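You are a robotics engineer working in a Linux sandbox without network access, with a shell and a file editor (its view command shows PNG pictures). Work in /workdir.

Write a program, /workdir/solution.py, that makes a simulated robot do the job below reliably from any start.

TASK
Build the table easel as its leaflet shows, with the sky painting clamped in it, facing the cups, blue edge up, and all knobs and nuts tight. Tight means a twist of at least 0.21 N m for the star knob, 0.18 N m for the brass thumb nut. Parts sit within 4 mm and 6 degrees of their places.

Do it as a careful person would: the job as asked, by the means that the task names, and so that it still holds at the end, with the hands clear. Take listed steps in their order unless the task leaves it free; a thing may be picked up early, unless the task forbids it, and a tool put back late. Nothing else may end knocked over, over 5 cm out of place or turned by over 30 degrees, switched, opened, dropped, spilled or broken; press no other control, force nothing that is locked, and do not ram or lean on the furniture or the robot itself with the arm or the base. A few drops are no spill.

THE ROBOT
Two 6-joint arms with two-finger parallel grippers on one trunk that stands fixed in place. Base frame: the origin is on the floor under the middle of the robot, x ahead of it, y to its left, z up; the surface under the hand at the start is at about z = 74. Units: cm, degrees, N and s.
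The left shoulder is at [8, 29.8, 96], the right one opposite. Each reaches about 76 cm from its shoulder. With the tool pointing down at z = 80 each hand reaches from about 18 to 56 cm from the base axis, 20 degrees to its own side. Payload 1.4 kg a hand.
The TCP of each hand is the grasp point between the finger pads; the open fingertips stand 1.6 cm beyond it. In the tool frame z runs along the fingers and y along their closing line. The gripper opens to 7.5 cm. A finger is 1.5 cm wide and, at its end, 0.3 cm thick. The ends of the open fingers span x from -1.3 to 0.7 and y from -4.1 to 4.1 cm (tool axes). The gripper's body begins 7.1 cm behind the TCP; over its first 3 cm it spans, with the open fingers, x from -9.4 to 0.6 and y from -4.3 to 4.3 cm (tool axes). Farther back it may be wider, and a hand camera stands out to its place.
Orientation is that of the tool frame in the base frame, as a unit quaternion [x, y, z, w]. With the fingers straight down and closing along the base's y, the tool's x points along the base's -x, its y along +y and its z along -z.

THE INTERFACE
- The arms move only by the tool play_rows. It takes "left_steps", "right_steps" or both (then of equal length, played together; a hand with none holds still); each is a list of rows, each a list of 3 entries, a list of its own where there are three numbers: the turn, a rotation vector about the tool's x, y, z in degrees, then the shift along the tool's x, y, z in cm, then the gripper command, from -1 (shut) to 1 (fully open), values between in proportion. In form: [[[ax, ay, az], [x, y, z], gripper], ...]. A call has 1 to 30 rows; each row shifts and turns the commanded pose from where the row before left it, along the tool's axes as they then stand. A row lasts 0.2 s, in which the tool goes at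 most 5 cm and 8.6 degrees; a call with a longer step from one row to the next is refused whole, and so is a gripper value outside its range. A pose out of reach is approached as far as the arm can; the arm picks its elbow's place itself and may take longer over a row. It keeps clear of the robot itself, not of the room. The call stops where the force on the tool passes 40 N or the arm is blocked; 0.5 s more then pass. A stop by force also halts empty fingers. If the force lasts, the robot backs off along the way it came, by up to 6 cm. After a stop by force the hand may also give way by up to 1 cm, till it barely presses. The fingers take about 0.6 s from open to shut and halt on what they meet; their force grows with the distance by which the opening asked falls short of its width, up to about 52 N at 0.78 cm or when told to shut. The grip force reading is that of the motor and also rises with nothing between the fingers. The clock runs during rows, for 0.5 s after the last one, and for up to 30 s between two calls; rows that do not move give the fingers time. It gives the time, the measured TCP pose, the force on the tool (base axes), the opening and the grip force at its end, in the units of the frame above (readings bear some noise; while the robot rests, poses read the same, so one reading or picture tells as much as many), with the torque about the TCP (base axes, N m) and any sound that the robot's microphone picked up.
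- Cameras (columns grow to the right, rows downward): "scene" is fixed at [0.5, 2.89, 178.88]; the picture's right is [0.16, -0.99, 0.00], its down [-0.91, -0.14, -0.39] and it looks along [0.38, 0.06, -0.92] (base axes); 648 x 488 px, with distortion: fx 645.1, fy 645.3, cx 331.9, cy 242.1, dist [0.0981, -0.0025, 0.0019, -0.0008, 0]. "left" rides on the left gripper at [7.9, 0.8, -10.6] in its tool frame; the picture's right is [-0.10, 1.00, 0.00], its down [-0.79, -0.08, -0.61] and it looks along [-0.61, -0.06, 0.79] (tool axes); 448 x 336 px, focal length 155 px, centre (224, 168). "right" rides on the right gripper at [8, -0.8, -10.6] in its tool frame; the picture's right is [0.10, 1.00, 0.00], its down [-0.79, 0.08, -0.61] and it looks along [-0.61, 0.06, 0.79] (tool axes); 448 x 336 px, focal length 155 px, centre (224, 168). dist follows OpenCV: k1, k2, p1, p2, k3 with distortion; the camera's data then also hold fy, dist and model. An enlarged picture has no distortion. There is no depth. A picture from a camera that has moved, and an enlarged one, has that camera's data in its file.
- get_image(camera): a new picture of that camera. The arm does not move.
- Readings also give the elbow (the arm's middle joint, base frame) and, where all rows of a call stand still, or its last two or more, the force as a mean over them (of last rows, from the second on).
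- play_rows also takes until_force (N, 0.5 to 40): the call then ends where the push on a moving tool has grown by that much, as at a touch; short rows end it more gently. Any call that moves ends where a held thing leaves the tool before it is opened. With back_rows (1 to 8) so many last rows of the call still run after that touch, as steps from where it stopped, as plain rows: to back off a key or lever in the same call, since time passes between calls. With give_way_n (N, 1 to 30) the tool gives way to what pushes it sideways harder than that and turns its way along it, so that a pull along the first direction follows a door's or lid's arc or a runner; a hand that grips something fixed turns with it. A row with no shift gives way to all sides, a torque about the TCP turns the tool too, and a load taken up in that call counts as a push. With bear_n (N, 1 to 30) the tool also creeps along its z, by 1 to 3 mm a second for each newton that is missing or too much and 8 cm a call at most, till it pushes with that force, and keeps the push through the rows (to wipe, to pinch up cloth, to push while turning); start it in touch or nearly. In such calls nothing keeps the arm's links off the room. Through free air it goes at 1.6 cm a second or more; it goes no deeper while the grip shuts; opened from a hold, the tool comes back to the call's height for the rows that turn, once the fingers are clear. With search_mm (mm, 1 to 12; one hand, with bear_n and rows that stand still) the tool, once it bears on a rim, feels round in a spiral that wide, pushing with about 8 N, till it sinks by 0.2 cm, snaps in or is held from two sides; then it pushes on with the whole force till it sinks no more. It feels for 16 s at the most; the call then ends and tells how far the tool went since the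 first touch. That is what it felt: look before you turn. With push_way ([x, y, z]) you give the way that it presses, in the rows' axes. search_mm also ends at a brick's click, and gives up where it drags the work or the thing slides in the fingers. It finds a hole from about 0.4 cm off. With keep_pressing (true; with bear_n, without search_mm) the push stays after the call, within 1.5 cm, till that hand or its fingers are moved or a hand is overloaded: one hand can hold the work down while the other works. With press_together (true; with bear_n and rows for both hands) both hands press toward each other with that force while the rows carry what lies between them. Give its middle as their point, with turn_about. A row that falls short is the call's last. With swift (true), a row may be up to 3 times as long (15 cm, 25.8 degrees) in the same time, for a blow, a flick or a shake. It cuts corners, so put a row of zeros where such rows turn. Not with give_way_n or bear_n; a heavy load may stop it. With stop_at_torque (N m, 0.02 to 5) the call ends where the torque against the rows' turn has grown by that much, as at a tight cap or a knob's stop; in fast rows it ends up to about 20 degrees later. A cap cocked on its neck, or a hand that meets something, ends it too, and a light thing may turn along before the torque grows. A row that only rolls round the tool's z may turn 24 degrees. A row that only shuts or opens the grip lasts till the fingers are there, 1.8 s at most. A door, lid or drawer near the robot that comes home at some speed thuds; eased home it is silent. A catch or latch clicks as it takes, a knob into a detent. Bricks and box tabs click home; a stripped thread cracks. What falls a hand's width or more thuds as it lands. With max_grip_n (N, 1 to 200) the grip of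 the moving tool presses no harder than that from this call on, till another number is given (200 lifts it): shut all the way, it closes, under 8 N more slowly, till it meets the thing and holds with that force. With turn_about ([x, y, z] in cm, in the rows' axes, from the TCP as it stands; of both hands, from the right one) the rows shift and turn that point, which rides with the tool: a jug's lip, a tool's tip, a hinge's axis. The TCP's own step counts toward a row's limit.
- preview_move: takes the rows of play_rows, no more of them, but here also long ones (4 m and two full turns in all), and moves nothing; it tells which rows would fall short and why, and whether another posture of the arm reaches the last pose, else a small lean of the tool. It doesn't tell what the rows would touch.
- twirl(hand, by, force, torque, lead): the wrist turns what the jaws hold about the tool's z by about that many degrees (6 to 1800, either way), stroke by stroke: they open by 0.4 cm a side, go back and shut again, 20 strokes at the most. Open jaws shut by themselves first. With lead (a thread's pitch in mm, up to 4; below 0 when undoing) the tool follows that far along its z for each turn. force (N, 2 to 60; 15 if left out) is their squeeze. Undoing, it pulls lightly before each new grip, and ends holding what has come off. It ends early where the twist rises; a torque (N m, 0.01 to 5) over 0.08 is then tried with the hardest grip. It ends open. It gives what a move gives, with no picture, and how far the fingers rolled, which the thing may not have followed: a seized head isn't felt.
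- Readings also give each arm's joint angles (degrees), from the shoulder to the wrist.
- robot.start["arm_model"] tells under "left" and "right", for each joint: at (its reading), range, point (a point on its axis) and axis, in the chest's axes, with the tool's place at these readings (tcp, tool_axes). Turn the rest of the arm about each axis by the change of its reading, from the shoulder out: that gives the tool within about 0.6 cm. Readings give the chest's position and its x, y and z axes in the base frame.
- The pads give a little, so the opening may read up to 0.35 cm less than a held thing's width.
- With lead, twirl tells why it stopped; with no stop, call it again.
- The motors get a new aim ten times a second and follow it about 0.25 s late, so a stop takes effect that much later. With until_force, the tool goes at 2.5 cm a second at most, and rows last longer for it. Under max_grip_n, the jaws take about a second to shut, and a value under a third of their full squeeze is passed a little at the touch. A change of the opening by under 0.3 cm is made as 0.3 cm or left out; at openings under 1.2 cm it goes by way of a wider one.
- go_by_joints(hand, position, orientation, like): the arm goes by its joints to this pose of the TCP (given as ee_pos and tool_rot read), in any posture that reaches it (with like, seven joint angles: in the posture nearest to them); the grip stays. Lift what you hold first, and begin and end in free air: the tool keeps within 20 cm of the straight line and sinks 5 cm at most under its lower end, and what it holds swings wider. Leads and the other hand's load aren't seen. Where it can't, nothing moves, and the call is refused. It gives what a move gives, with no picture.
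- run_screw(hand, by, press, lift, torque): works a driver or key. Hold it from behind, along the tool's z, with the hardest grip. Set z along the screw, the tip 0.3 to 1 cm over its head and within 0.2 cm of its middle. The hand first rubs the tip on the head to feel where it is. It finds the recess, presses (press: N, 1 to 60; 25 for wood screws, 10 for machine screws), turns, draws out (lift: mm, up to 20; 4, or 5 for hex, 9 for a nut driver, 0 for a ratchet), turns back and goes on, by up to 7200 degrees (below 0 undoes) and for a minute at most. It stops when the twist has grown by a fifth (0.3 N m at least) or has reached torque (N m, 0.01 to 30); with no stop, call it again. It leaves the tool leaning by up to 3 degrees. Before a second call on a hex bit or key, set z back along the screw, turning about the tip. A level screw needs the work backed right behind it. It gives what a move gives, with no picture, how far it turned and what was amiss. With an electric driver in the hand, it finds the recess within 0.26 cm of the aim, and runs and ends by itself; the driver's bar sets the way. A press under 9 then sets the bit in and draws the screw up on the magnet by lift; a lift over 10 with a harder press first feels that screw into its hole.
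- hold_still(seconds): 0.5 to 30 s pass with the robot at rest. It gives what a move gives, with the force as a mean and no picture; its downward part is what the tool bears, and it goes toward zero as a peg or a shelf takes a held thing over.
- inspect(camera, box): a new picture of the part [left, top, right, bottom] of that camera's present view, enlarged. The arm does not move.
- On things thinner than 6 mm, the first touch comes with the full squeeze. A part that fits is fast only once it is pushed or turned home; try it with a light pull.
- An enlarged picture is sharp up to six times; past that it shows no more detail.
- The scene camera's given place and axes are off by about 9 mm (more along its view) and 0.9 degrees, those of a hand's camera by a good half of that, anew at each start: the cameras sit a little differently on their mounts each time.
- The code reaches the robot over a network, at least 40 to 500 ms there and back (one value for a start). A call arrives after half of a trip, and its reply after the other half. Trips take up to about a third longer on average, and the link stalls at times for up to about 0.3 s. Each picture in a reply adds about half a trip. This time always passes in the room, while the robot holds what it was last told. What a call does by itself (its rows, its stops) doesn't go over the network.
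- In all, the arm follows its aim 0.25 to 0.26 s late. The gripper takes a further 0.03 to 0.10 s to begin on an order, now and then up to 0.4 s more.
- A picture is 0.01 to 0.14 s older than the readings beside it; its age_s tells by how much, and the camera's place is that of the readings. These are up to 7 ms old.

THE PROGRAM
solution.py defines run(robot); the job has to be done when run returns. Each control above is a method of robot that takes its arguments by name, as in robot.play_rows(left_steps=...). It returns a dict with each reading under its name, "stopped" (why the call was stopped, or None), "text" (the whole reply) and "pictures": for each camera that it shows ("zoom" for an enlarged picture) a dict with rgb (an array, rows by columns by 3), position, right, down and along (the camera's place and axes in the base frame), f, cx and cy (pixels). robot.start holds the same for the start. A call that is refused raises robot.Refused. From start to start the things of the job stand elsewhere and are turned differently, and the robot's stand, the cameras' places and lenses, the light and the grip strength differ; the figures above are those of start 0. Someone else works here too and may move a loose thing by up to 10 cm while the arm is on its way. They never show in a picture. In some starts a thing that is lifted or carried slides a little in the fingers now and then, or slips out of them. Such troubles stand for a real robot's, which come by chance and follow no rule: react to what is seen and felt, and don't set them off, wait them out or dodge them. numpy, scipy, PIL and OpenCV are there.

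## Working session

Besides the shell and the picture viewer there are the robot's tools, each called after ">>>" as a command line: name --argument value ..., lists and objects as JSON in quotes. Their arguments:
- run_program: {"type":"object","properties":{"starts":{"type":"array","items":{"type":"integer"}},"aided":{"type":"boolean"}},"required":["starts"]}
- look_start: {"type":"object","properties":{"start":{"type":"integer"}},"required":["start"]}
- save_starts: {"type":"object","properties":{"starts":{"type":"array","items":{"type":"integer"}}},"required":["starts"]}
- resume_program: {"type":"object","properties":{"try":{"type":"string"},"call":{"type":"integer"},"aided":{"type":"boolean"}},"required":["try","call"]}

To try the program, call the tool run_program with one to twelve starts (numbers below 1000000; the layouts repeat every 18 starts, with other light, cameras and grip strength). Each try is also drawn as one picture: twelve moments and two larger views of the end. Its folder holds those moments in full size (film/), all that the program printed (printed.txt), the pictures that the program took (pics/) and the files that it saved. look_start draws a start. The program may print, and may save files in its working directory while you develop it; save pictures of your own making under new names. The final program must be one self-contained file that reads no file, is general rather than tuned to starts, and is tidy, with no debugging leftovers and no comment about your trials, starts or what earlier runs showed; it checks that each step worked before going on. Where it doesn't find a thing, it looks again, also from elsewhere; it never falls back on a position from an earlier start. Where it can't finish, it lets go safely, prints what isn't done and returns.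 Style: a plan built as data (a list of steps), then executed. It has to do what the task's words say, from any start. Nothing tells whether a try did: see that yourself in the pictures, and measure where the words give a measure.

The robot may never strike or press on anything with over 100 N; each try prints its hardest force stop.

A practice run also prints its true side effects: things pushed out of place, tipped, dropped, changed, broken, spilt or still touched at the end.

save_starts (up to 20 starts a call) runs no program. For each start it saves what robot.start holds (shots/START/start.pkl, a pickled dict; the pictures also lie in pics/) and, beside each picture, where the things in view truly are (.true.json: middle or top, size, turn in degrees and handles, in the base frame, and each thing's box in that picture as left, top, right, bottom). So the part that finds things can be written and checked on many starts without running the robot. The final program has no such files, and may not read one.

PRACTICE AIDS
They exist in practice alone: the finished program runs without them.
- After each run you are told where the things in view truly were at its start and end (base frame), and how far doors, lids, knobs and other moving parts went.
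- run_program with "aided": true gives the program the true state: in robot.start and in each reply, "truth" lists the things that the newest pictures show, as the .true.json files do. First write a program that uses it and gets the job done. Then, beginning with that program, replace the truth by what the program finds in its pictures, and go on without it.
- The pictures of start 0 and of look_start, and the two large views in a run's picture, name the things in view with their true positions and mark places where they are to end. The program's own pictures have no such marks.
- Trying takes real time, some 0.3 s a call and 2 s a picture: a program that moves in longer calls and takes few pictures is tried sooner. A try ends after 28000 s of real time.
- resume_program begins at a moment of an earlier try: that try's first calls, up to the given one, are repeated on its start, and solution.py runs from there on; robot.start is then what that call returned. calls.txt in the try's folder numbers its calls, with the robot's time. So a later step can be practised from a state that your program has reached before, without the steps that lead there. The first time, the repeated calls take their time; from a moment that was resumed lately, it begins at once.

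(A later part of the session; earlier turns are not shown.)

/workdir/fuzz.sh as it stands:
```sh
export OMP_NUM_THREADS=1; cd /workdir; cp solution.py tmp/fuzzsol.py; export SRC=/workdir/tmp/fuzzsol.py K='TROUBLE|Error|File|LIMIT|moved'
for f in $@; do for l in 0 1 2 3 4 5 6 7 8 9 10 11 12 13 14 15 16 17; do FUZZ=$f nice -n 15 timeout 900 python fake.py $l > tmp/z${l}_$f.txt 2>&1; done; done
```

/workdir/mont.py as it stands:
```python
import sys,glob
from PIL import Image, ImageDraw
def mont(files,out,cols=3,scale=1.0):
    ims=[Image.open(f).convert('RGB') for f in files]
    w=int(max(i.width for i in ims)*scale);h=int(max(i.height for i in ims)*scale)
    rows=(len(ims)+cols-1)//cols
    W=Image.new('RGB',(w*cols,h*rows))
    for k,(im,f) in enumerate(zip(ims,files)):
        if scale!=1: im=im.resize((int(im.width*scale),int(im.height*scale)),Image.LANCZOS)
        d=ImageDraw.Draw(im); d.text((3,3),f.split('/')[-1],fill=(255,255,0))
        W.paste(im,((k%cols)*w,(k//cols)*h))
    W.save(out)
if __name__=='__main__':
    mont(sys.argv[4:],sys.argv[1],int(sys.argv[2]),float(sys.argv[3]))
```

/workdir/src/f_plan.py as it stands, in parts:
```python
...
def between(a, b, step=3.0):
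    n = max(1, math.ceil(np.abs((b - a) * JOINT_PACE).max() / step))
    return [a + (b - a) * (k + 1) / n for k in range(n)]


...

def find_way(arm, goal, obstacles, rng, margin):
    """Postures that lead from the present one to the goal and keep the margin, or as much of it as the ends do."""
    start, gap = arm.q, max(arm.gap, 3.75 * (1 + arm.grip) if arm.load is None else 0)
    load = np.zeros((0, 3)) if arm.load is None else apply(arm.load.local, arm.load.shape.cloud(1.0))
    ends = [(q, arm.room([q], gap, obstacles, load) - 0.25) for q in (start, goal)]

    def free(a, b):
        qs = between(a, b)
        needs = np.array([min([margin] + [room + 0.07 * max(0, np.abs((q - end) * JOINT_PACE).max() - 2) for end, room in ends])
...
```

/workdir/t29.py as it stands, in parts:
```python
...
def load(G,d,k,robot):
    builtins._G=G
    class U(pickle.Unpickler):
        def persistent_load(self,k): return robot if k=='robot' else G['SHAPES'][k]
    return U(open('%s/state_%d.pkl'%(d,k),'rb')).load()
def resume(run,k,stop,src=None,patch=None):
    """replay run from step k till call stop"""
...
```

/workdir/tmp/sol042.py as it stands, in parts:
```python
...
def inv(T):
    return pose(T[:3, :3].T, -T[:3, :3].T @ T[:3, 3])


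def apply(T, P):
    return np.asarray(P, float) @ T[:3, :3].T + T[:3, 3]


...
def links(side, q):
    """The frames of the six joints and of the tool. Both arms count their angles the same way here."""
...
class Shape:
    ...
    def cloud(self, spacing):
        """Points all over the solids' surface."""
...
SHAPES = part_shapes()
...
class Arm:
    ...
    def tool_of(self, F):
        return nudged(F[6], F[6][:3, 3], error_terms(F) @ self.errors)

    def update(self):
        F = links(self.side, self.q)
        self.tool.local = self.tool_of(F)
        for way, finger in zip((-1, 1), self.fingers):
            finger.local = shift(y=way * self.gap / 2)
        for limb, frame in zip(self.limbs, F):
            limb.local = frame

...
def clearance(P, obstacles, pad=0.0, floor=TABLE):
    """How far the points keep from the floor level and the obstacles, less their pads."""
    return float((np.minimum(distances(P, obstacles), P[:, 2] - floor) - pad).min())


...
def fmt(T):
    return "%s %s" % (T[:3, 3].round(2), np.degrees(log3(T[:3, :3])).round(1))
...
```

```bash
cd /workdir; nohup bash ./fuzz.sh 1 > tmp/fuzz.log 2>&1 & cd /workdir; grep -n "" runs/042_start152/log.txt | sed -n '/STEP 14/,/#684 again/p' | grep -v "  study" | sed 's/ M \[.*gap/ gap/; s/^[0-9]*: *//' | cut -c1-150 | head -120
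```

```text
1191 #566 STEP 14 mount ledge cpu 191 real 1624
1191 #566 choose ledge 3.8 left 2
1200 #567   play r 30  [  4.22 -61.89 108.45] F [0.4, -1.4, 1.2] gap 7.5 
1201 #568   play l 1  [33.58 17.52 81.85] F [0.7, 0.4, 0.2] gap 6.77 
1209 #569   play l 30  [ 55.16  17.71 118.98] F [1.1, -0.6, 1.5] gap 6.77 
1214 #570   play l 20  [26.39 46.88 80.73] F [1.1, 2.5, -3.3] gap 6.77 
1218 #572   play l 13  [26.66 47.04 79.47] F [-0.8, -0.4, 0.4] gap 6.77 
1218 #573 align [-0.17  0.05 -0.01] [-0.1 -0.2  0.1]
1222 #574   play l 17  [26.56 47.06 76.28] F [0.7, 1.3, -0.7] gap 6.77 
1224 #575   play l 1 {'max_grip_n': 200} [26.56 47.07 76.28] F [-0.2, 0.4, -0.2] gap 5.57 
1226 #576   play l 7  [26.22 46.85 80.52] F [0.7, 0.4, -6.2] gap 5.57 
1226 #577 lifted [ 0.09 -0.03  0.23] [-0.1 -1.  -0.3]
1233 #578   play l 28  [ 34.9   25.3  105.73] F [2.9, 1.8, 1.6] gap 5.57 
1233 #580 seen 21.23 [-0.58 -0.35 21.23] [ 1.7  1.6 -0.1] [39.94 15.94 74.  ] [  0.    0.  -50.2]
1238 #581   play l 10  [ 34.94  25.18 105.53] F [-0.4, 0.0, -3.5] gap 5.57 
1240 #582   play l 10  [ 35.6   25.27 105.71] F [0.9, -0.9, 0.0] gap 5.57 
1240 #584 seen 21.5 [-0.04 -0.03 21.5 ] [ 0.2 -0.1 -0.3] [39.95 15.94 74.  ] [  0.    0.  -50.3]
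1240 #584 align [ 0.08  0.   -0.07] [ 0.1 -0.1  0.3]
1244 #585   play l 10  [ 35.63  25.2  104.82] F [0.9, 0.4, 0.1] gap 5.57 
1244 #587 seen 20.55 [-0.02  0.02 20.55] [0.1 0.2 0. ] [39.96 15.94 74.  ] [  0.    0.  -50.3]
1244 #587 align [ 0.1   0.01 -0.02] [-0.1  0.2  0.1]
1248 #588   play l 10  [ 35.73  25.07 104.93] F [1.6, 0.1, -0.1] gap 5.57 
1251 #589   play l 10  [ 35.66  25.19 104.84] F [-1.7, -1.0, -2.8] gap 5.57 
1251 #591 seen 20.61 [ 0.01  0.06 20.61] [0.1 0.  0. ] [39.96 15.93 74.  ] [  0.    0.  -50.3]
1251 #591 align [ 0.06  0.06 -0.02] [-0.1  0.   0. ]
1257 #592   play l 20  [ 35.68  25.02 100.88] F [-1.5, -0.1, -3.5] gap 5.57 
1257 #592 entry [0. 0.] 16.7 16.619930487520406 [ 0.15 -0.05 16.62] [-0.1  0.1 -0.1]
1257 #594 seen 16.6 [ 0.15 -0.07 16.6 ] [-0.   0.2 -0.2] [39.97 15.92 74.  ] [  0.    0.  -50.3]
1261 #595   play l 8  [35.65 25.09 99.56] F [-2.5, -1.4, -5.4] gap 5.57 
1261 #595 down 15.3 [ 0.11  0.01 15.33] [-0.1 -0.2  0.2]
1264 #596   play l 8  [35.66 25.05 98.25] F [-1.9, -0.5, -3.4] gap 5.57 
1264 #596 down 14.0 [ 0.14  0.01 13.99] [-0.2 -0.   0.3]
1266 #597   play l 8  [35.6  25.05 97.  ] F [2.6, 0.6, -1.0] gap 5.57 
1266 #597 down 12.7 [ 0.12 -0.03 12.77] [ 0.  -0.2  0.3]
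1268 #598   play l 8  [35.7  24.95 95.7 ] F [-2.3, -0.6, -4.7] gap 5.57 
1268 #598 down 11.4 [ 0.26 -0.05 11.45] [-0.1 -0.1  0.2]
1268 #600 seen 11.41 [ 0.21 -0.01 11.41] [-0.   0.3  0.2] [39.97 15.92 74.  ] [  0.    0.  -50.3]
1272 #601   play l 8  [35.75 25.03 94.32] F [-2.3, -0.1, -2.1] gap 5.57 
1272 #601 down 10.11 [ 0.2   0.04 10.04] [-0.1  0.2  0.1]
1274 #602   play l 8  [35.72 25.05 93.06] F [-1.3, -0.4, -0.7] gap 5.57 
1274 #602 down 8.81 [0.18 0.04 8.8 ] [0.1 0.1 0.1]
1277 #603   play l 8  [35.66 24.97 91.75] F [0.2, 0.1, -3.3] gap 5.57 
1277 #603 down 7.51 [ 0.21 -0.11  7.5 ] [-0.1  0.  -0.1]
1279 #604   play l 8  [35.8  24.98 90.44] F [2.5, 1.5, -1.1] gap 5.57 
1279 #604 down 6.21 [0.29 0.01 6.17] [-0.   0.1 -0. ]
1279 #606 seen 6.18 [0.26 0.   6.18] [0.  0.2 0. ] [39.97 15.92 74.  ] [  0.    0.  -50.3]
1283 #607   play l 8  [35.86 24.94 89.09] F [3.0, 0.5, -1.8] gap 5.57 
1283 #607 down 4.88 [ 0.35 -0.01  4.88] [-0.1 -0.1 -0.1]
1286 #608   play l 8  [35.83 24.93 87.73] F [1.5, 0.3, -0.6] gap 5.57 
1286 #608 down 3.58 [ 0.33 -0.03  3.48] [-0.3  0.2  0. ]
1288 #609   play l 8  [35.85 24.9  86.5 ] F [1.5, 1.9, -2.1] gap 5.57 
1288 #609 down 2.28 [ 0.37 -0.06  2.29] [-0.2 -0.1 -0.1]
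1290 #610   play l 8  [35.8  24.89 85.1 ] F [-3.4, -0.4, -0.5] gap 5.57 
1290 #610 down 0.98 [ 0.34 -0.07  0.85] [-0.3  0.2  0.1]
1290 #612 seen 0.78 [ 0.32 -0.01  0.78] [-0.2  0.3  0.1] [39.95 15.91 74.  ] [  0.    0.  -50.3]
1294 #613   play l 8  [35.81 24.8  84.19] F [-5.9, 5.6, 2.9] gap 5.57 
1294 #613 down -0.2 [ 0.42 -0.11 -0.04] [-0.5 -0.2 -0.1]
1294 #615 seen 0.05 [ 0.37 -0.02  0.05] [-0.5 -0.6  0. ] [39.97 15.89 74.  ] [  0.    0.  -50.4]
1297 #616   play l 1  [36.18 24.72 84.39] F [-2.9, 0.9, 0.4] gap 6.77 
1299 #617   play l 6  [34.59 27.57 84.56] F [2.4, 0.0, -0.6] gap 6.77 
1299 #619 seated ledge [-0.04  0.13 -0.02] [ 1.6 -0.2  0.1] 0.7819706498951782 [([40.0, 16.0, 77.5], -50.0, 0), ([41.9, 17.7, 83.9], -51.0, 1)]
1299 #619 STEP 15 mount painting cpu 200 real 1768
1299 #619 choose painting 3.5 left 12
1302 #620   play l 4  [33.86 29.21 84.75] F [-0.8, -2.5, -1.1] gap 6.77 
1303 #621   play l 1  [33.85 29.18 84.75] F [2.1, 1.0, -1.4] gap 3.37 
1310 #622   play l 30  [ 52.94  -0.49 111.67] F [1.0, 0.2, 1.7] gap 3.37 
1312 #623   play l 7  [51.75 -8.05 93.46] F [-1.5, 0.1, -0.8] gap 3.37 
1316 #625   play l 14  [51.68 -7.96 91.19] F [-1.2, 1.2, 0.4] gap 3.37 
1319 #626   play l 10  [51.71 -7.95 90.63] F [4.6, -3.0, 0.2] gap 3.37 
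1319 #627 align [ 0.17 -0.09  0.07] [0.1 0.  0. ]
1322 #628   play l 10  [51.7  -7.95 90.53] F [2.2, -1.6, -0.3] gap 3.37 
1325 #629   play l 10  [51.92 -8.03 90.98] F [2.3, -1.5, -0.1] gap 3.37 
1328 #630   play l 10  [51.88 -8.02 90.99] F [-3.1, 1.8, -1.3] gap 3.37 
1332 #631   play l 16  [51.76 -7.96 88.33] F [-1.7, 0.9, -1.1] gap 3.37 
1334 #632   play l 10  [51.92 -8.01 88.62] F [-2.9, 1.2, 0.6] gap 3.37 
1337 #633   play l 10  [51.79 -8.04 88.46] F [-2.3, 1.3, -1.2] gap 3.37 
1338 #634   play l 1 {'max_grip_n': 200} [51.79 -8.03 88.47] F [0.2, -0.1, -0.2] gap 1.75 
1340 #635   play l 7  [51.62 -7.8  92.44] F [-2.1, 1.2, -2.3] gap 1.75 
1340 #636 lifted [-0.09  0.09  0.02] [0.1 0.1 0.7]
1348 #637   play l 30  [ 49.    28.   125.72] F [1.0, -1.2, -0.7] gap 1.75 
1353 #638   play l 23  [ 37.55  24.36 100.59] F [4.3, 3.8, 2.2] gap 1.75 
1353 #640 seek base 0.4639423076923077 0.5549738219895288
1353 #640 seen 3.11 [-0.13  3.77  3.11] [ 4.1 -0.3  1.2] [39.48 15.27 74.  ] [  0.    0.  -50.4]
1360 #641   play l 13  [ 37.16  23.55 100.66] F [3.5, 3.0, -0.9] gap 1.75 
1363 #642   play l 13  [ 36.81  23.26 100.81] F [6.7, 4.9, 0.9] gap 1.76 
1367 #643   play l 13  [ 36.59  23.05 100.76] F [4.9, 4.3, 0.4] gap 1.76 
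1368 #644   play l 1  [ 36.66  23.11 100.77] F [5.7, 2.9, 1.2] gap 1.76 
1368 #644 TROUBLE mount the left hand falls short
1368 #644 choose painting 3.0 left 12
1369 #645   play l 1  [ 36.57  23.03 100.78] F [6.1, 3.5, 0.4] gap 1.76 
1369 #647 seek base 0.5019255455712451 0.5019255455712451
1369 #647 seek painting 0.4734982332155477 0.7945205479452054
1369 #647 seen 3.51 [0.09 2.46 3.51] [5.6 1.3 1.7] [39.59 15.5  74.  ] [  0.    0.  -50.5]
1376 #648   play l 10  [34.97 22.36 99.83] F [5.6, 2.5, 1.4] gap 1.78 
1378 #649   play l 10  [35.11 22.53 99.93] F [0.7, 1.9, -4.5] gap 1.77 
1381 #650   play l 10  [35.15 22.49 99.91] F [3.9, 3.4, -1.5] gap 1.77 
1382 #651   play l 1  [ 35.17  22.5  100.22] F [0.7, 0.7, -2.9] gap 1.77 
1382 #651 TROUBLE mount the left hand falls short
1390 #652   play l 30  [ 30.21  48.32 113.63] F [-0.8, 1.1, -2.8] gap 1.75 
1393 #653   play l 14  [  4.26  61.67 107.43] F [-1.6, -3.2, -4.4] gap 1.75 
1401 #660   play r 15  [ 30.87 -45.43  96.02] F [-2.2, 1.7, -1.6] gap 7.5 
1405 #662   play r 13  [ 32.94 -29.59  95.11] F [2.6, 0.5, 1.0] gap 7.5 
1408 #664   play r 11  [ 41.88 -21.36  97.58] F [-3.1, -1.5, -1.8] gap 7.5 
1412 #666   play r 13  [30.85 -1.55 95.5 ] F [1.2, 0.6, 0.9] gap 7.5 
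1417 #668   play r 16  [37.44 -0.63 96.26] F [-3.4, -3.0, -2.1] gap 7.5 
1424 #670   play r 29  [  4.9  -62.35 108.83] F [0.7, -1.2, -1.1] gap 7.5 
1424 #670 choose painting 3.1 left 12
1432 #671   play l 30  [ 27.33  21.98 125.18] F [-1.4, 1.1, -3.1] gap 1.75 
1436 #672   play l 15  [33.66 22.48 99.58] F [-3.4, -1.9, 3.6] gap 1.75 
1436 #674 seek base 0.12775842044134728 0.12775842044134728
1436 #674 seek painting 0.5223880597014925 0.8333333333333334
1436 #674 TROUBLE mount the base is not where it was
1447 #677   play l 30  [ 24.12  52.26 112.4 ] F [-0.7, -0.4, -3.8] gap 1.75 
1450 #678   play l 11  [  5.55  62.06 107.9 ] F [1.0, 0.8, -1.1] gap 1.75 
1450 #684 again base 0.79 [35.2  12.53 74.  ] [  0.    0.  -51.5] [39.2  15.66 74.  ] [  0.    0.  -51.5]
```

```bash
cd /workdir; cat src/f_plan.py; cat > t53.py <<'E'
from t29 import *
def patch(G):
    fw=G['find_way']
    def f(arm,goal,obs,rng,margin):
        way=fw(arm,goal,obs,rng,margin); G['LAST']=(arm,way,obs,margin,arm.load and arm.load.local); return way
    G['find_way']=f
G=resume('042_start152',15,638,patch=patch); globals().update({k:v for k,v in G.items() if not k.startswith('__') and k not in('load','G')})
arm,way,obs,margin,L=G['LAST']; w=G['W']; print(margin,len(way)); B=inv(w.base.T)
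ups=[b for b in obs if b.kind in('upright','ledge')]
for a,b in zip(way,way[1:]):
    print('leg')
    qs=[a]+between(a,b,1.5)
    for q in qs[::max(1,len(qs)//14)]+[b]:
        T=arm.tool_of(links(arm.side,q))@L; print(fmt(B@T),'%.2f'%clearance(apply(T,SHAPES['painting'].cloud(1.0)),ups,floor=0))
E
python t53.py | tail -40
```

```text
# ---------------------------------------------------------------- finding a way for an arm

JOINT_PACE = np.array([1.0, 1.0, 0.8, 0.5, 0.45, 0.3])


def between(a, b, step=3.0):
    n = max(1, math.ceil(np.abs((b - a) * JOINT_PACE).max() / step))
    return [a + (b - a) * (k + 1) / n for k in range(n)]


def line_of(A, B, cm=1.5, degrees=5.0):
    """Poses on the straight way from A to B, without A."""
    far, angle = gap_between(A, B)
    n = max(1, math.ceil(far / cm), math.ceil(angle / degrees))
    return [blend(A, B, (k + 1) / n) for k in range(n)]


def find_way(arm, goal, obstacles, rng, margin):
    """Postures that lead from the present one to the goal and keep the margin, or as much of it as the ends do."""
    start, gap = arm.q, max(arm.gap, 3.75 * (1 + arm.grip) if arm.load is None else 0)
    load = np.zeros((0, 3)) if arm.load is None else apply(arm.load.local, arm.load.shape.cloud(1.0))
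    ends = [(q, arm.room([q], gap, obstacles, load) - 0.25) for q in (start, goal)]

    def free(a, b):
        qs = between(a, b)
        needs = np.array([min([margin] + [room + 0.07 * max(0, np.abs((q - end) * JOINT_PACE).max() - 2) for end, room in ends])
                          for q in qs]).round(1)
        for need in np.unique(needs)[::-1]:
            some = [q for q, n in zip(qs, needs) if n == need]
            if any(arm.room(some[k::3], gap, obstacles, load) < need for k in range(min(3, len(some)))):
                return False
        return True

    def shortened(way):
        short = [way[0]]
        while len(way) > 1:
            k = next((k for k in range(len(way) - 1, 1, -1) if free(way[0], way[k])), 1)
            way = way[k:]
            short.append(way[0])
        return short

    def eased(q):
        """Postures that raise the hand or draw it back, and from which the way to q is free."""
        T = forward(arm.side, q)
        plain = [shift(z=h) @ T for h in (4, 9, 16)] + [shift(z=h) @ T @ shift(z=-6) for h in (0, 6)]
        for ways in (plain, [shift(*rng.uniform((-6, -6, 0), (6, 6, 12))) @ T for _ in range(25)]):
            found = [p for p in inverse(arm.side, np.array(ways)) if slack(p) > 2 and free(q, p)]
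            if found:
                break
        return found[:5]

    if free(start, goal):
        return [start, goal]
    trees = [[[q]] + [[q, p] for p in eased(q)] for q in (start, goal)]
    pairs = sorted(itertools.product(*trees), key=lambda pair: pair[0][-1][1] + pair[0][-1][2] + pair[1][-1][1] + pair[1][-1][2])
    for a, b in pairs[:6]:
        if free(a[-1], b[-1]):
            return shortened(a + b[::-1])
    for trial in range(300):
        wide = min(1.0, 0.3 + trial / 100)
        q = start + (goal - start) * rng.random() + rng.normal(size=6) * wide * (35, 30, 30, 35, 35, 40) - (0, 12, 12, 0, 0, 0)
        q = np.clip(q, LIMITS[:, 0] + 4, LIMITS[:, 1] - 4)
        if slack(q) < 3 or arm.room([q], gap, obstacles, load) < margin:
            continue
        joined = []
        for tree in trees:
            near = sorted(tree, key=lambda way: np.linalg.norm((way[-1] - q) * JOINT_PACE))[:2]
            way = next((way + [q] for way in near if free(way[-1], q)), None)
            if way:
                tree.append(way)
                joined.append(way)
        if len(joined) == 2:
            return shortened(joined[0] + joined[1][-2::-1])
    return None
[21.22  4.55 53.7 ] [ 32.2 -39.2 -13.3] 3.50
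[20.4   6.74 52.88] [ 33.3 -37.4 -10.8] 3.50
[19.46  8.89 52.05] [ 34.4 -35.7  -8.4] 3.50
[18.42 10.99 51.21] [ 35.4 -33.8  -5.9] 3.50
[17.26 13.03 50.36] [ 36.4 -32.   -3.5] 3.50
[16.   15.02 49.51] [ 37.3 -30.1  -1.2] 3.50
[14.64 16.93 48.66] [ 38.2 -28.1   1.2] 3.50
[13.18 18.77 47.8 ] [ 39.1 -26.1   3.5] 3.50
[11.62 20.54 46.94] [ 39.9 -24.    5.8] 3.50
[ 9.98 22.22 46.08] [ 40.7 -21.9   8. ] 3.50
[ 8.25 23.82 45.22] [ 41.4 -19.8  10.2] 3.50
[ 6.43 25.32 44.37] [ 42.1 -17.6  12.4] 3.50
[ 4.55 26.73 43.52] [ 42.8 -15.4  14.6] 3.50
[ 2.59 28.04 42.68] [ 43.3 -13.1  16.7] 3.50
[ 0.56 29.25 41.84] [ 43.9 -10.8  18.8] 3.50
[-1.52 30.35 41.02] [44.3 -8.5 20.9] 3.50
[-3.65 31.35 40.2 ] [44.8 -6.1 22.9] 3.50
[-5.84 32.23 39.4 ] [45.1 -3.7 24.9] 3.50
[-8.06 33.   38.61] [45.4 -1.2 26.9] 3.50
[-10.32  33.66  37.83] [45.6  1.3 28.8] 3.50
[-12.61  34.2   37.08] [45.8  3.8 30.7] 3.50
[-12.61  34.2   37.08] [45.8  3.8 30.7] 3.50
leg
[-12.61  34.2   37.08] [45.8  3.8 30.7] 3.50
[-11.02  32.79  34.97] [43.1  3.2 28.1] 3.50
[-9.53 31.23 32.9 ] [40.3  2.7 25.7] 3.50
[-8.13 29.53 30.89] [37.4  2.3 23.3] 3.50
[-6.83 27.7  28.94] [34.5  1.8 21. ] 3.50
[-5.64 25.76 27.06] [31.6  1.4 18.7] 3.50
[-4.57 23.7  25.25] [28.6  1.1 16.5] 3.50
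[-3.6  21.54 23.52] [25.6  0.8 14.3] 3.50
[-2.75 19.29 21.88] [22.5  0.5 12.3] 3.50
[-2.02 16.96 20.33] [19.4  0.3 10.2] 3.50
[-1.4  14.56 18.88] [16.2  0.1  8.3] 3.50
[-0.9  12.1  17.53] [13.  -0.   6.4] 3.50
[-0.52  9.59 16.29] [ 9.8 -0.1  4.6] 1.60
[-0.26  7.04 15.15] [ 6.5 -0.1  2.8] 0.13
[-0.11  4.47 14.13] [ 3.3 -0.1  1.2] -0.57
[-0.06  1.88 13.22] [-0.  -0.1 -0.4] -0.04
[-0.06  1.88 13.22] [-0.  -0.1 -0.4] -0.04
```

```bash
cd /workdir; grep -E "place|STEP (7|8|9|1.) " runs/042_start153/log.txt | cut -c1-130; sed -n '/STEP 13/,/#621 touch/p' runs/042_start153/log.txt | grep -vE "  (study|play)|align" | cut -c1-190 | head -40
```

```text
 691 #335 STEP 7 face_easel  cpu 101 real 965
 691 #335 place [42. 16. 74.] [  0.   0. -70.] 49.5 76.2 []
 691 #335 place [42. 14. 74.] [  0.   0. -80.] 52.9 76.2 []
 691 #335 place [38.  0. 74.] [  0.   0. -80.] 54.3 78.4 ['clamp']
 691 #335 place [34.  0. 74.] [  0.   0. -90.] 55.3 78.3 ['rail']
 691 #335 place [34. -4. 74.] [  -0.   -0. -100.] 55.6 100.3 ['rail']
 691 #335 place [40. -4. 74.] [  0.   0. -90.] 56.0 78.6 ['clamp']
 691 #335 place [40.  0. 74.] [  0.   0. -90.] 56.6 78.1 ['clamp']
 691 #335 place [42.  0. 74.] [  0.   0. -80.] 56.9 85.2 ['clamp']
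 691 #335 place [40.  8. 74.] [  -0.   -0. -130.] 58.3 74.0 []
 691 #335 place [34. -2. 74.] [  0.   0. -80.] 58.4 107.9 ['rail']
 691 #335 place [32.  0. 74.] [  -0.   -0. -100.] 59.2 100.5 ['rail']
 691 #335 place [38. 10. 74.] [  0.   0. -70.] 59.6 74.2 ['peg']
 691 #335 place [44.  4. 74.] [  0.   0. -80.] 60.2 74.2 ['clamp']
 691 #335 place [40. -6. 74.] [  -0.   -0. -100.] 60.3 76.1 ['clamp']
 691 #335 place [40. -2. 74.] [  -0.   -0. -100.] 60.5 78.5 ['clamp']
 691 #335 place [42. -4. 74.] [  0.   0. -80.] 61.0 75.1 ['clamp']
 691 #335 place [44.  8. 74.] [  0.   0. -80.] 61.2 74.5 ['clamp']
 691 #335 place [38. 14. 74.] [  0.   0. -70.] 61.2 75.2 ['peg']
 691 #335 place [42. 12. 74.] [  0.   0. -70.] 62.2 75.3 ['peg']
 691 #335 place [38. 12. 74.] [  0.   0. -80.] 63.4 76.8 ['peg']
 691 #335 place [42.  4. 74.] [  0.   0. -90.] 63.5 85.1 ['clamp']
 691 #335 place [34. 12. 74.] [  0.   0. -70.] 63.9 123.7 ['peg']
 691 #335 place [44. 14. 74.] [  0.   0. -60.] 64.9 80.9 []
 691 #335 place [36. -4. 74.] [  0.   0. -90.] 65.1 74.9 ['clamp', 'rail']
 691 #335 place [44. 16. 74.] [  0.   0. -50.] 65.1 74.4 []
 774 #359 STEP 8 gather  cpu 149 real 1114
 774 #359 STEP 9 lay_ready  cpu 150 real 1115
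 774 #359 STEP 10 mount right upright cpu 155 real 1121
 859 #407 STEP 11 mount left upright cpu 163 real 1235
 969 #470 STEP 12 mount right peg cpu 174 real 1375
1046 #512 STEP 13 mount left peg cpu 185 real 1469
1323 #669 TROUBLE mount the peg does not sit in its place
1414 #743 TROUBLE mount the peg does not sit in its place
1466 #768 STEP 14 mount ledge cpu 257 real 1986
1046 #512 STEP 13 mount left peg cpu 185 real 1469
1046 #512 choose peg 6.9 right 7
1080 #529 lifted [-0.09 -0.02  0.1 ] [-0.3  0.1  0. ]
1091 #531 watch 0.85 [55.23 16.57 92.26] [ 81.  140.4 -14.3] [ 4.96 16.49 18.13]
1098 #536 seek peg 0.4943181818181818 0.4943181818181818
1098 #536 seen 3.91 [-0.04 -0.1   3.91] [-1.1 -0.4 -0.6] [39.96  8.   74.  ] [  -0.    -0.  -130.1]
1108 #542 seek peg 0.5480225988700564 0.5480225988700564
1108 #542 seen 3.28 [0.12 0.14 3.28] [-0.4 -0.6  0.4] [40.01  8.   74.  ] [  -0.    -0.  -130.2]
1116 #547 seek base 0.5173469387755102 0.7951496388028896
1116 #547 seek peg 0.4858757062146893 0.4858757062146893
1116 #547 seen 2.68 [-0.07 -0.01  2.68] [ 0.3  0.3 -0.7] [39.95  8.03 74.  ] [  -0.    -0.  -129.9]
1130 #550 entry [0. 0.] 1.8 1.8853901107557096 [-0.04 -0.05  1.89] [-0.1 -0.1  0.4]
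1130 #553 seek peg 0.5170068027210885 0.5170068027210885
1130 #553 seen 2.03 [-0.09 -0.05  2.03] [-0.4 -0.   0.2] [40.01  8.01 74.  ] [  -0.    -0.  -130.3]
1139 #554 down 0.73 [-0.08 -0.02  0.83] [-0.3  0.1  0.3]
1139 #557 seen 0.91 [-0.07 -0.04  0.91] [-0.5  0.2  0.3] [40.01  8.   74.  ] [  -0.    -0.  -130.3]
1146 #558 down -0.2 [ 0.05 -0.06  0.17] [-0.1 -0.5  0.1]
1146 #561 seek peg 0.5454545454545454 0.5454545454545454
1146 #561 seen 0.69 [ 0.01 -0.03  0.69] [-0.9 -1.6  0.1] [40.25  7.94 74.  ] [  -0.    -0.  -131.4]
1155 #562 down -0.2 [ 0.06 -0.07  0.27] [-0.1 -0.6  0.2]
1155 #565 seen 0.7 [ 0.01 -0.03  0.7 ] [-1.  -1.7  0.2] [40.62  7.87 74.  ] [  -0.    -0.  -132.8]
1162 #566 down -0.2 [ 0.04 -0.05  0.27] [-0.2 -0.8  0.2]
1162 #569 seen 0.69 [ 0.01 -0.03  0.69] [-1.2 -1.6  0.2] [40.96  7.78 74.  ] [  -0.    -0.  -134.2]
1168 #570 down -0.2 [ 0.01 -0.    0.32] [-0.1 -0.5  0.1]
1168 #573 seen 0.69 [ 0.02 -0.02  0.69] [-1.  -1.5  0. ] [41.22  7.72 74.  ] [  -0.    -0.  -135.4]
1175 #574 down -0.2 [ 0.05 -0.14  0.25] [ 0.  -0.5 -0.6]
1175 #577 seek peg 0.5263157894736842 0.5263157894736842
1175 #577 seen 0.69 [ 0.01 -0.04  0.69] [-1.  -1.5 -0.5] [41.58  7.63 74.  ] [  -0.    -0.  -136.9]
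1182 #578 down -0.2 [ 0.03 -0.04  0.28] [ 0.1 -0.6  0. ]
1182 #581 seen 0.68 [ 0.03 -0.02  0.68] [-0.9 -1.5  0. ] [41.87  7.54 74.  ] [  -0.    -0.  -138.2]
1189 #582 down -0.2 [ 0.06 -0.    0.28] [ 0.5 -0.9 -0.2]
1189 #585 seek peg 0.4666666666666667 0.4666666666666667
1189 #585 seen 0.68 [ 0.05 -0.02  0.68] [-0.6 -2.1 -0.2] [42.19  7.44 74.  ] [  -0.    -0.  -139.7]
1197 #586 down -0.2 [ 0.08 -0.05  0.27] [ 0.1 -0.8  0.1]
1197 #589 seek peg 0.5333333333333334 0.5333333333333334
1197 #589 seen 0.68 [ 0.03 -0.03  0.68] [-0.9 -1.6  0.2] [42.47  7.31 74.  ] [  -0.   -0. -141.]
1202 #594 seated left peg [ 0.   -0.02  0.66] [  -0.2    0.1 -135. ] 0.5351351351351351 [([42.5, 7.5, 77.5], -141.0, 0), ([40.6, 2.1, 81.2], -141.0, 91), ([48.3, 8.4, 81.2], 40.0, 91)]
1202 #594 touch peg left [45.67 11.73 81.38] [ 56.8  98.4 -39.8] [[0.5, -0.6, -0.0]]
1251 #609 snug 0.55 [([42.5, 7.5, 77.5], -141.0, 0), ([40.6, 2.1, 81.2], -141.0, 91), ([48.3, 8.4, 81.2], 39.0, 91)]
1251 #609 touch peg left [45.82 11.72 81.36] [ 56.8  98.4 -39.8] [[0.4, -0.5, -0.0]]
```

```bash
cd /workdir; sed -n '/STEP 13/,/#621 touch/p' runs/042_start153/log.txt | grep -E "  study" | cut -c1-140 | sed -n '1,8p;18,21p;36,50p'
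```

```text
1061 #518   study 182 base 0.59/81 beam 0.73/64 painting 0.68/266 knob 0.51/47 nut 0.94/124 nut 0.54/26 peg 0.92/176 robot 1.00/55 robot 1.0
1068 #522   study 183 base 0.62/77 beam 0.66/71 clamp 0.96/26 painting 0.71/212 knob 0.74/54 nut 0.94/118 nut 0.76/17 peg 0.92/171 robot 1.0
1080 #529   study 184 base 0.66/83 beam 0.71/68 painting 0.77/295 knob 0.54/56 nut 0.95/103 nut 0.45/22 peg 0.57/124
1098 #533   study 185 base 0.96/161 beam 0.85/154 clamp 0.85/79 upright 0.77/216 upright 0.23/273 rail 0.88/84 painting 0.50/40 cup 0.74/31 
1098 #536   study 186 base 0.98/118 beam 0.96/836 clamp 0.94/109 upright 0.88/122 upright 0.94/508 knob 0.73/289 nut 0.92/85 nut 0.84/19 peg
1098 #536   study 187 base 0.98/118 beam 0.96/840 clamp 0.94/109 upright 0.89/122 upright 0.94/508 knob 0.72/289 nut 0.92/85 nut 0.80/20 peg
1108 #542   study 188 base 0.96/114 beam 0.95/825 clamp 0.87/108 upright 0.93/122 upright 0.90/507 knob 0.79/292 nut 0.90/67 nut 0.60/20 peg
1108 #542   study 189 base 0.98/114 beam 0.95/827 clamp 0.87/108 upright 0.93/122 upright 0.90/509 knob 0.80/292 nut 0.91/67 nut 0.60/20 peg
1162 #569   study 199 base 0.86/80 beam 0.96/680 clamp 0.95/152 upright 0.96/139 upright 0.87/493 painting 0.44/25 knob 0.78/239 nut 0.79/38
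1168 #573   study 200 base 0.82/80 beam 0.96/666 clamp 0.95/153 upright 0.95/131 upright 0.86/494 painting 0.43/30 knob 0.77/239 nut 0.96/48
1175 #577   study 201 base 0.83/78 beam 0.96/664 clamp 0.96/172 upright 0.94/127 upright 0.87/488 painting 0.47/34 knob 0.78/241 nut 0.97/58
1175 #577   study 202 base 0.83/78 beam 0.96/665 clamp 0.94/174 upright 0.94/127 upright 0.87/488 painting 0.49/35 knob 0.78/241 nut 0.97/59
```

```bash
cd /workdir; d=runs/042_start153; python mont.py tmp/a.png 1 1.0 $d/v183.jpg $d/v184.jpg $d/v188.jpg $d/v200.jpg
```

```text
(no output)
```

View /workdir/tmp/a.png

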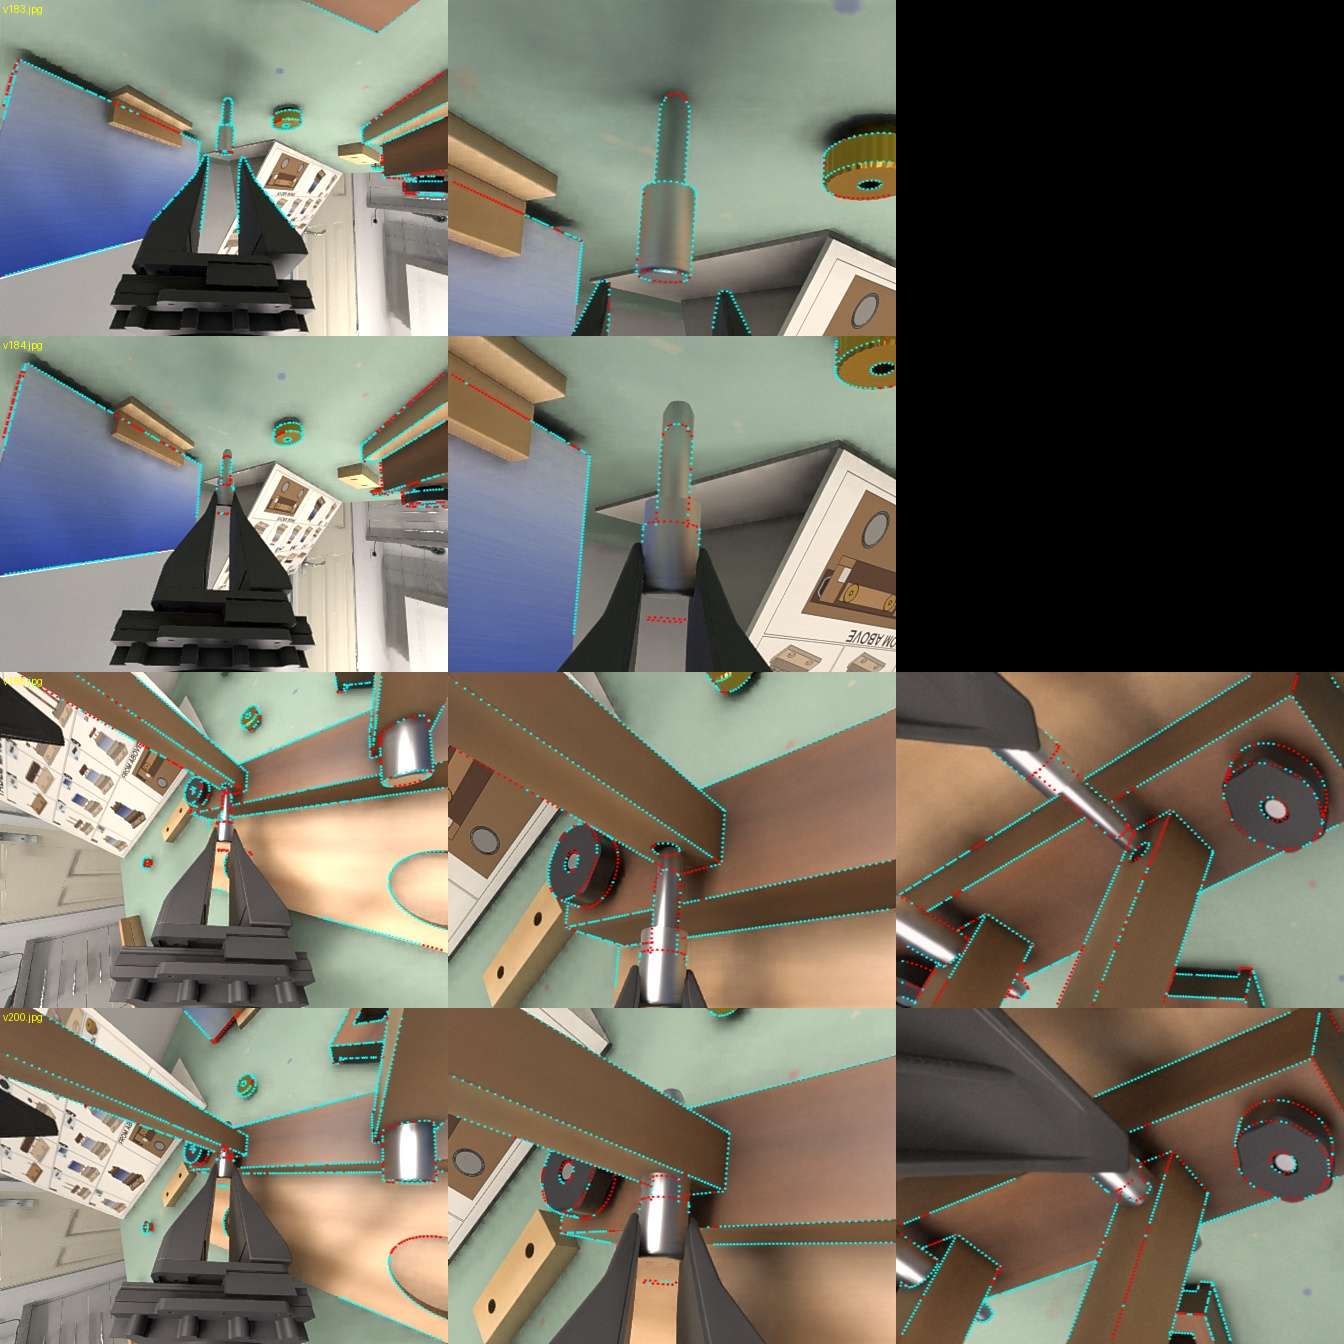

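```bash
cd /workdir; sed -n '60,230p' src/d_view.py; sed -n '/^class Doubt/,$p' src/e_arm.py
```

```text
        return hidden

    def normals(self, T, P, D):
        """Pixels, unit normals and foreshortening of the edge points of a body at T."""
        M = inv(self.camera.T) @ T
        Q, E = apply(M, P), D @ M[:3, :3].T
        way = E[:, :2] - Q[:, :2] * (E[:, 2:] / np.maximum(Q[:, 2:], 1e-3))
        return self.project(Q), unit(np.c_[-way[:, 1], way[:, 0]]), np.linalg.norm(way, axis=1), Q

    def visible(self, body, screens, spacing=3.0):
        """The body's edge points that this picture can show, thinned out to a few pixels apart."""
        T = body.T
        P, D = body.shape.outline(apply(inv(T), self.camera.T[:3, 3]))
        U, N, length, Q = self.normals(T, P, D)
        keep = np.flatnonzero(self.inside(U) & (Q[:, 2] > 2) & (length > 0.2))
        if len(keep):
            stride = np.cumsum(Shape.STEP * length[keep] * self.f[0] / Q[keep, 2] / spacing).astype(int)
            keep = keep[np.r_[True, np.diff(stride) > 0]]
            keep = keep[~self.hidden(apply(T, P[keep]), [body] + [s for s in screens + self.robot if s is not body], body)]
        return P[keep], D[keep]

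    def response(self, U, N):
        """How strongly the colour changes across the normals N (and not along them), in units of the grain."""
        at = U.astype(np.float32)
        gx, gy = (cv2.remap(g, at[..., 0], at[..., 1], cv2.INTER_LINEAR) for g in (self.gx, self.gy))
        nx, ny = N[:, None, 0, None], N[:, None, 1, None]
        across = np.linalg.norm(gx * nx + gy * ny, axis=2)
        return np.maximum(across - 0.7 * np.linalg.norm(gy * nx - gx * ny, axis=2), 0) / self.grain

    def edginess(self, U, N, blur):
        """How much of an edge across N there is within about blur pixels of U: up to 1, and near 0 in clutter."""
        blur = min((1.2, 2.0, 3.0, 4.5, 6.5), key=lambda level: abs(level - blur))
        if blur not in self.charts:
            angles = np.arange(8) * np.pi / 8
            across = [np.linalg.norm(self.gx * math.cos(t) + self.gy * math.sin(t), axis=2) for t in angles]
            charts = [np.maximum(across[k] - 0.8 * across[k - 4], 0) / self.grain for k in range(8)]
            disc = cv2.getStructuringElement(cv2.MORPH_ELLIPSE, (2 * int(blur * 0.8) + 1,) * 2)
            charts = np.array([cv2.GaussianBlur(cv2.dilate(c / (c + 6), disc), (0, 0), 0.55 * blur) for c in charts])
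            self.charts[blur] = np.pad(120 * (charts - 0.7 * charts.mean(0)), ((0, 0), (1, 1), (1, 1))).astype(np.int8)
        at = np.clip(U + 1.5, 0, self.size + 1).astype(int)
        way = np.round(np.arctan2(N[..., 1], N[..., 0]) * 8 / np.pi).astype(int) % 8
        return self.charts[blur][way, at[..., 1], at[..., 0]] / np.float32(120)

    def edges_near(self, U, N, reach):
        """For each point, the offset along its normal to the likeliest edge, and that edge's weight."""
        steps = np.arange(-math.ceil(reach) - 1, math.ceil(reach) + 2, dtype=float)
        line = U[:, None] + steps[None, :, None] * N[:, None]
        side = 1.2 * np.c_[-N[:, 1], N[:, 0]][:, None]
        S = (self.response(line - side, N) + self.response(line, N) + self.response(line + side, N)) / 3
        mid = S[:, 1:-1]
        peaks = np.where((mid >= S[:, :-2]) & (mid > S[:, 2:]) & (mid > 1.6), mid / (mid + 5), 0)
        best = (peaks * np.exp(-0.7 * (steps[1:-1] / reach) ** 2)).argmax(1)
        rows = np.arange(len(U))
        a, b, c = S[rows, best], S[rows, best + 1], S[rows, best + 2]
        offset = steps[best + 1] + np.clip(0.5 * (a - c) / np.minimum(a - 2 * b + c, -1e-6), -0.5, 0.5)
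        return offset, np.minimum(peaks[rows, best] * 1.8, 1.0)

    def support(self, body, screens, across=False):
        """The share of the body's visible edge points, or of those across its length, that are confirmed, and their number."""
        P, D = self.visible(body, screens)
        if across:
            some = np.abs(D[:, np.ptp(body.shape.corners, axis=0).argmax()]) < 0.7
            P, D = P[some], D[some]
        if len(P) < 4:
            return 0.0, 0
        U, N, _, Q = self.normals(body.T, P, D)
        tolerance = np.clip(0.07 * self.f[0] / np.median(Q[:, 2]), 1.0, 3.0)
        offset, weight = self.edges_near(U, N, tolerance + 0.5)
        return float(np.mean((weight > 0) & (np.abs(offset) < tolerance))), len(P)


def play(turns=(0, 0, 0), shifts=(0, 0, 0)):
    """How far a body may be off: turns (degrees) and shifts (cm) along its parent's axes, as columns."""
    sigma = np.r_[np.radians(np.broadcast_to(turns, 3)), np.broadcast_to(shifts, 3)]
    return np.diag(sigma)[:, sigma > 0]


def pivot_of(body):
    """A held thing turns about the grasp point, all else about its own origin (given in the parent's axes)."""
    return np.zeros(3) if body.parent is not None and body.parent.kind == "tool" else body.local[:3, 3]


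def nudged(local, pivot, step):
    return shift(*pivot) @ twist(step) @ shift(*-pivot) @ local


def pixel_rates(view, body, P, free):
    """How the pixels of a body's points move with the free numbers (points x 2 x numbers)."""
    C, world = view.camera.T, apply(body.T, P)
    Q = apply(inv(C), world)
    depth = np.maximum(Q[:, 2], 1.0)[:, None, None]
    slope = (C[:3, :2].T - Q[:, :2, None] / depth * C[:3, 2]) * view.f[:, None] / depth
    J = np.zeros((len(P), 2, next(iter(free.values())).shape[1]))
    for sign, chain in ((1, body.chain()), (-1, view.camera.chain())):
        for node in chain:
            if node in free:
                frame = node.parent.T if node.parent else np.eye(4)
                arm = (world - apply(frame, pivot_of(node)))[:, None]
                rates = np.concatenate([np.cross(arm, slope) @ frame[:3, :3], slope @ frame[:3, :3]], 2)
                J += sign * (rates.reshape(-1, 6) @ free[node]).reshape(J.shape)
    return J


def rough_fit(seen, free, rng):
    """Search the widest directions of the doubt by trial, where it is too wide for following the nearest edges."""
    keep = 500 / max(500, sum(len(item[2]) for item in seen))
    sets = []
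    for view, body, P, D in seen:
        some = rng.random(len(P)) < max(keep, 20 / len(P))
        U, N, *_ = view.normals(body.T, P[some], D[some])
        sets.append((view, U, N, pixel_rates(view, body, P[some], free)))
    J = np.concatenate([item[3] for item in sets])
    _, sizes, ways = np.linalg.svd(J.reshape(-1, J.shape[2]) / math.sqrt(len(J)), full_matrices=False)
    sizes, ways = sizes[:7], ways[:7]
    if sizes[0] < 2.0:
        return np.zeros(J.shape[2])
    count = min(4000, 150 * len(sizes) ** 2)
    trials, blur = np.r_[np.zeros((1, len(sizes))), 1.25 * rng.normal(size=(count, len(sizes)))], min(6.0, max(1.5, sizes[0] / 2.5))
    while True:
        scores = -0.004 * (trials ** 2).sum(1)
        for view, U, N, rates in sets:
            scores += view.edginess(U + np.einsum("pik,tk->tpi", rates @ ways.T, trials), N, blur).sum(1) / len(J)
        trials = trials[np.argsort(-scores)[:25]]
        if blur < 1.3:
            return trials[0] @ ways
        near = np.repeat(trials, count // 100, 0)
        trials = np.r_[trials, near + rng.normal(size=near.shape) * np.minimum(0.7, 0.6 * blur / sizes)]
        blur = max(1.2, blur * 0.65)


def fit(views, targets, free, screens, reaches=(4, 3, 2.5, 2, 1.5), rng=None):
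    """Move the free bodies till the targets' edges lie on those in the views.

    free tells each body's step for a common row of numbers, each of which is expected to be about 1 in size.
    Returns these numbers and their covariance."""
    def move():
        for body, basis in free.items():
            body.local = nudged(*first[body], basis @ a)

    def sight():
        seen = [(view, body, *view.visible(body, screens)) for view in views for body in targets]
        return [item for item in seen if len(item[2]) >= 4]

    first = {body: (body.local, pivot_of(body)) for body in free}
    n = next(iter(free.values())).shape[1]
    a, H = np.zeros(n), np.eye(n)
    seen = sight()
    if seen and rng is not None:
        a = rough_fit(seen, free, rng)
        move()
    for k, reach in enumerate(reaches):
        if k == 2 or (k == 0 and a.any()):
            seen = sight()
        terms = []
        for view, body, P, D in seen:
            U, N, *_ = view.normals(body.T, P, D)
            offset, weight = view.edges_near(U, N, reach)
            terms.append((offset, weight * view.inside(U, 1), np.einsum("pi,pik->pk", N, pixel_rates(view, body, P, free))))
        if not terms:
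            break
        r, w, J = (np.concatenate(part) for part in zip(*terms))
        step = np.zeros(n)
        for scale in (0.8, 0.5, 0.35, 0.3):
            W = w / (1 + ((r - J @ step) / (scale * reach)) ** 2) ** 2 / (0.6 + 0.25 * reach) ** 2
            H = J.T @ (J * W[:, None]) + np.eye(n)
            step = np.linalg.solve(H, J.T @ (W * r) - a)
        a = a + step
        move()
    return a, np.linalg.inv(H)
class Doubt:
    """The joint covariance of all that is estimated: poses of bodies and errors of arms."""

    def __init__(self):
        self.spans, self.P = {}, np.zeros((0, 0))

    def reset(self, key, basis):
        if key not in self.spans:
            self.spans[key] = slice(len(self.P), len(self.P) + len(basis))
            self.P = np.pad(self.P, (0, len(basis)))
        self.P[self.spans[key]] = self.P[:, self.spans[key]] = 0
        self.widen(key, basis)

    def widen(self, key, basis):
        self.P[self.spans[key], self.spans[key]] += basis @ basis.T

    def widen_together(self, bases):
        """Widen the doubt of several bodies by steps that they take in common."""
        rows = [k for key in bases for k in range(len(self.P))[self.spans[key]]]
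        steps = np.array([step for basis in bases.values() for step in basis])
        self.P[np.ix_(rows, rows)] += steps @ steps.T if rows else 0

    def mark(self):
        return self.P.copy(), {key: key.errors.copy() if isinstance(key, Arm) else key.local for key in self.spans}

    def rewind(self, mark):
        self.P, values = mark
        for key, value in values.items():
            if isinstance(key, Arm):
                key.errors = value
                key.update()
            else:
                key.local = value

    def fade(self, arm, keep):
        """The passing part of an arm's error is renewed as the arm moves."""
        rows = np.arange(len(self.P))[self.spans[arm]][PASSING]
        arm.errors[PASSING] *= keep
        self.P[rows] *= keep
        self.P[:, rows] *= keep
        self.P[rows, rows] += 1 - keep ** 2

    def freedom(self, bodies, arms):
        """The steps of these bodies and of the arms' tools for a row of unit numbers, and the whole state's steps."""
        A = np.zeros((len(bodies) + len(arms), 6, len(self.P)))
        for rows, key in zip(A, bodies + arms):
            rows[:, self.spans[key]] = error_terms(links(key.side, key.q)) if key in arms else np.eye(6)
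        A = A.reshape(-1, len(self.P))
        sizes, ways = np.linalg.eigh(A @ self.P @ A.T)
        sizes, ways = np.sqrt(sizes[sizes > 1e-10]), ways[:, sizes > 1e-10]
        steps = (ways * sizes).reshape(-1, 6, len(sizes))
        return dict(zip(bodies + [arm.tool for arm in arms], steps)), self.P @ A.T @ ways / sizes

    def accept(self, gain, a, spread):
        change = gain @ a
        self.P -= gain @ (np.eye(len(a)) - spread) @ gain.T
        for key, span in self.spans.items():
            if isinstance(key, Arm):
                key.errors += change[span]
                key.update()
            else:
                key.local = nudged(key.local, pivot_of(key), change[span])
```

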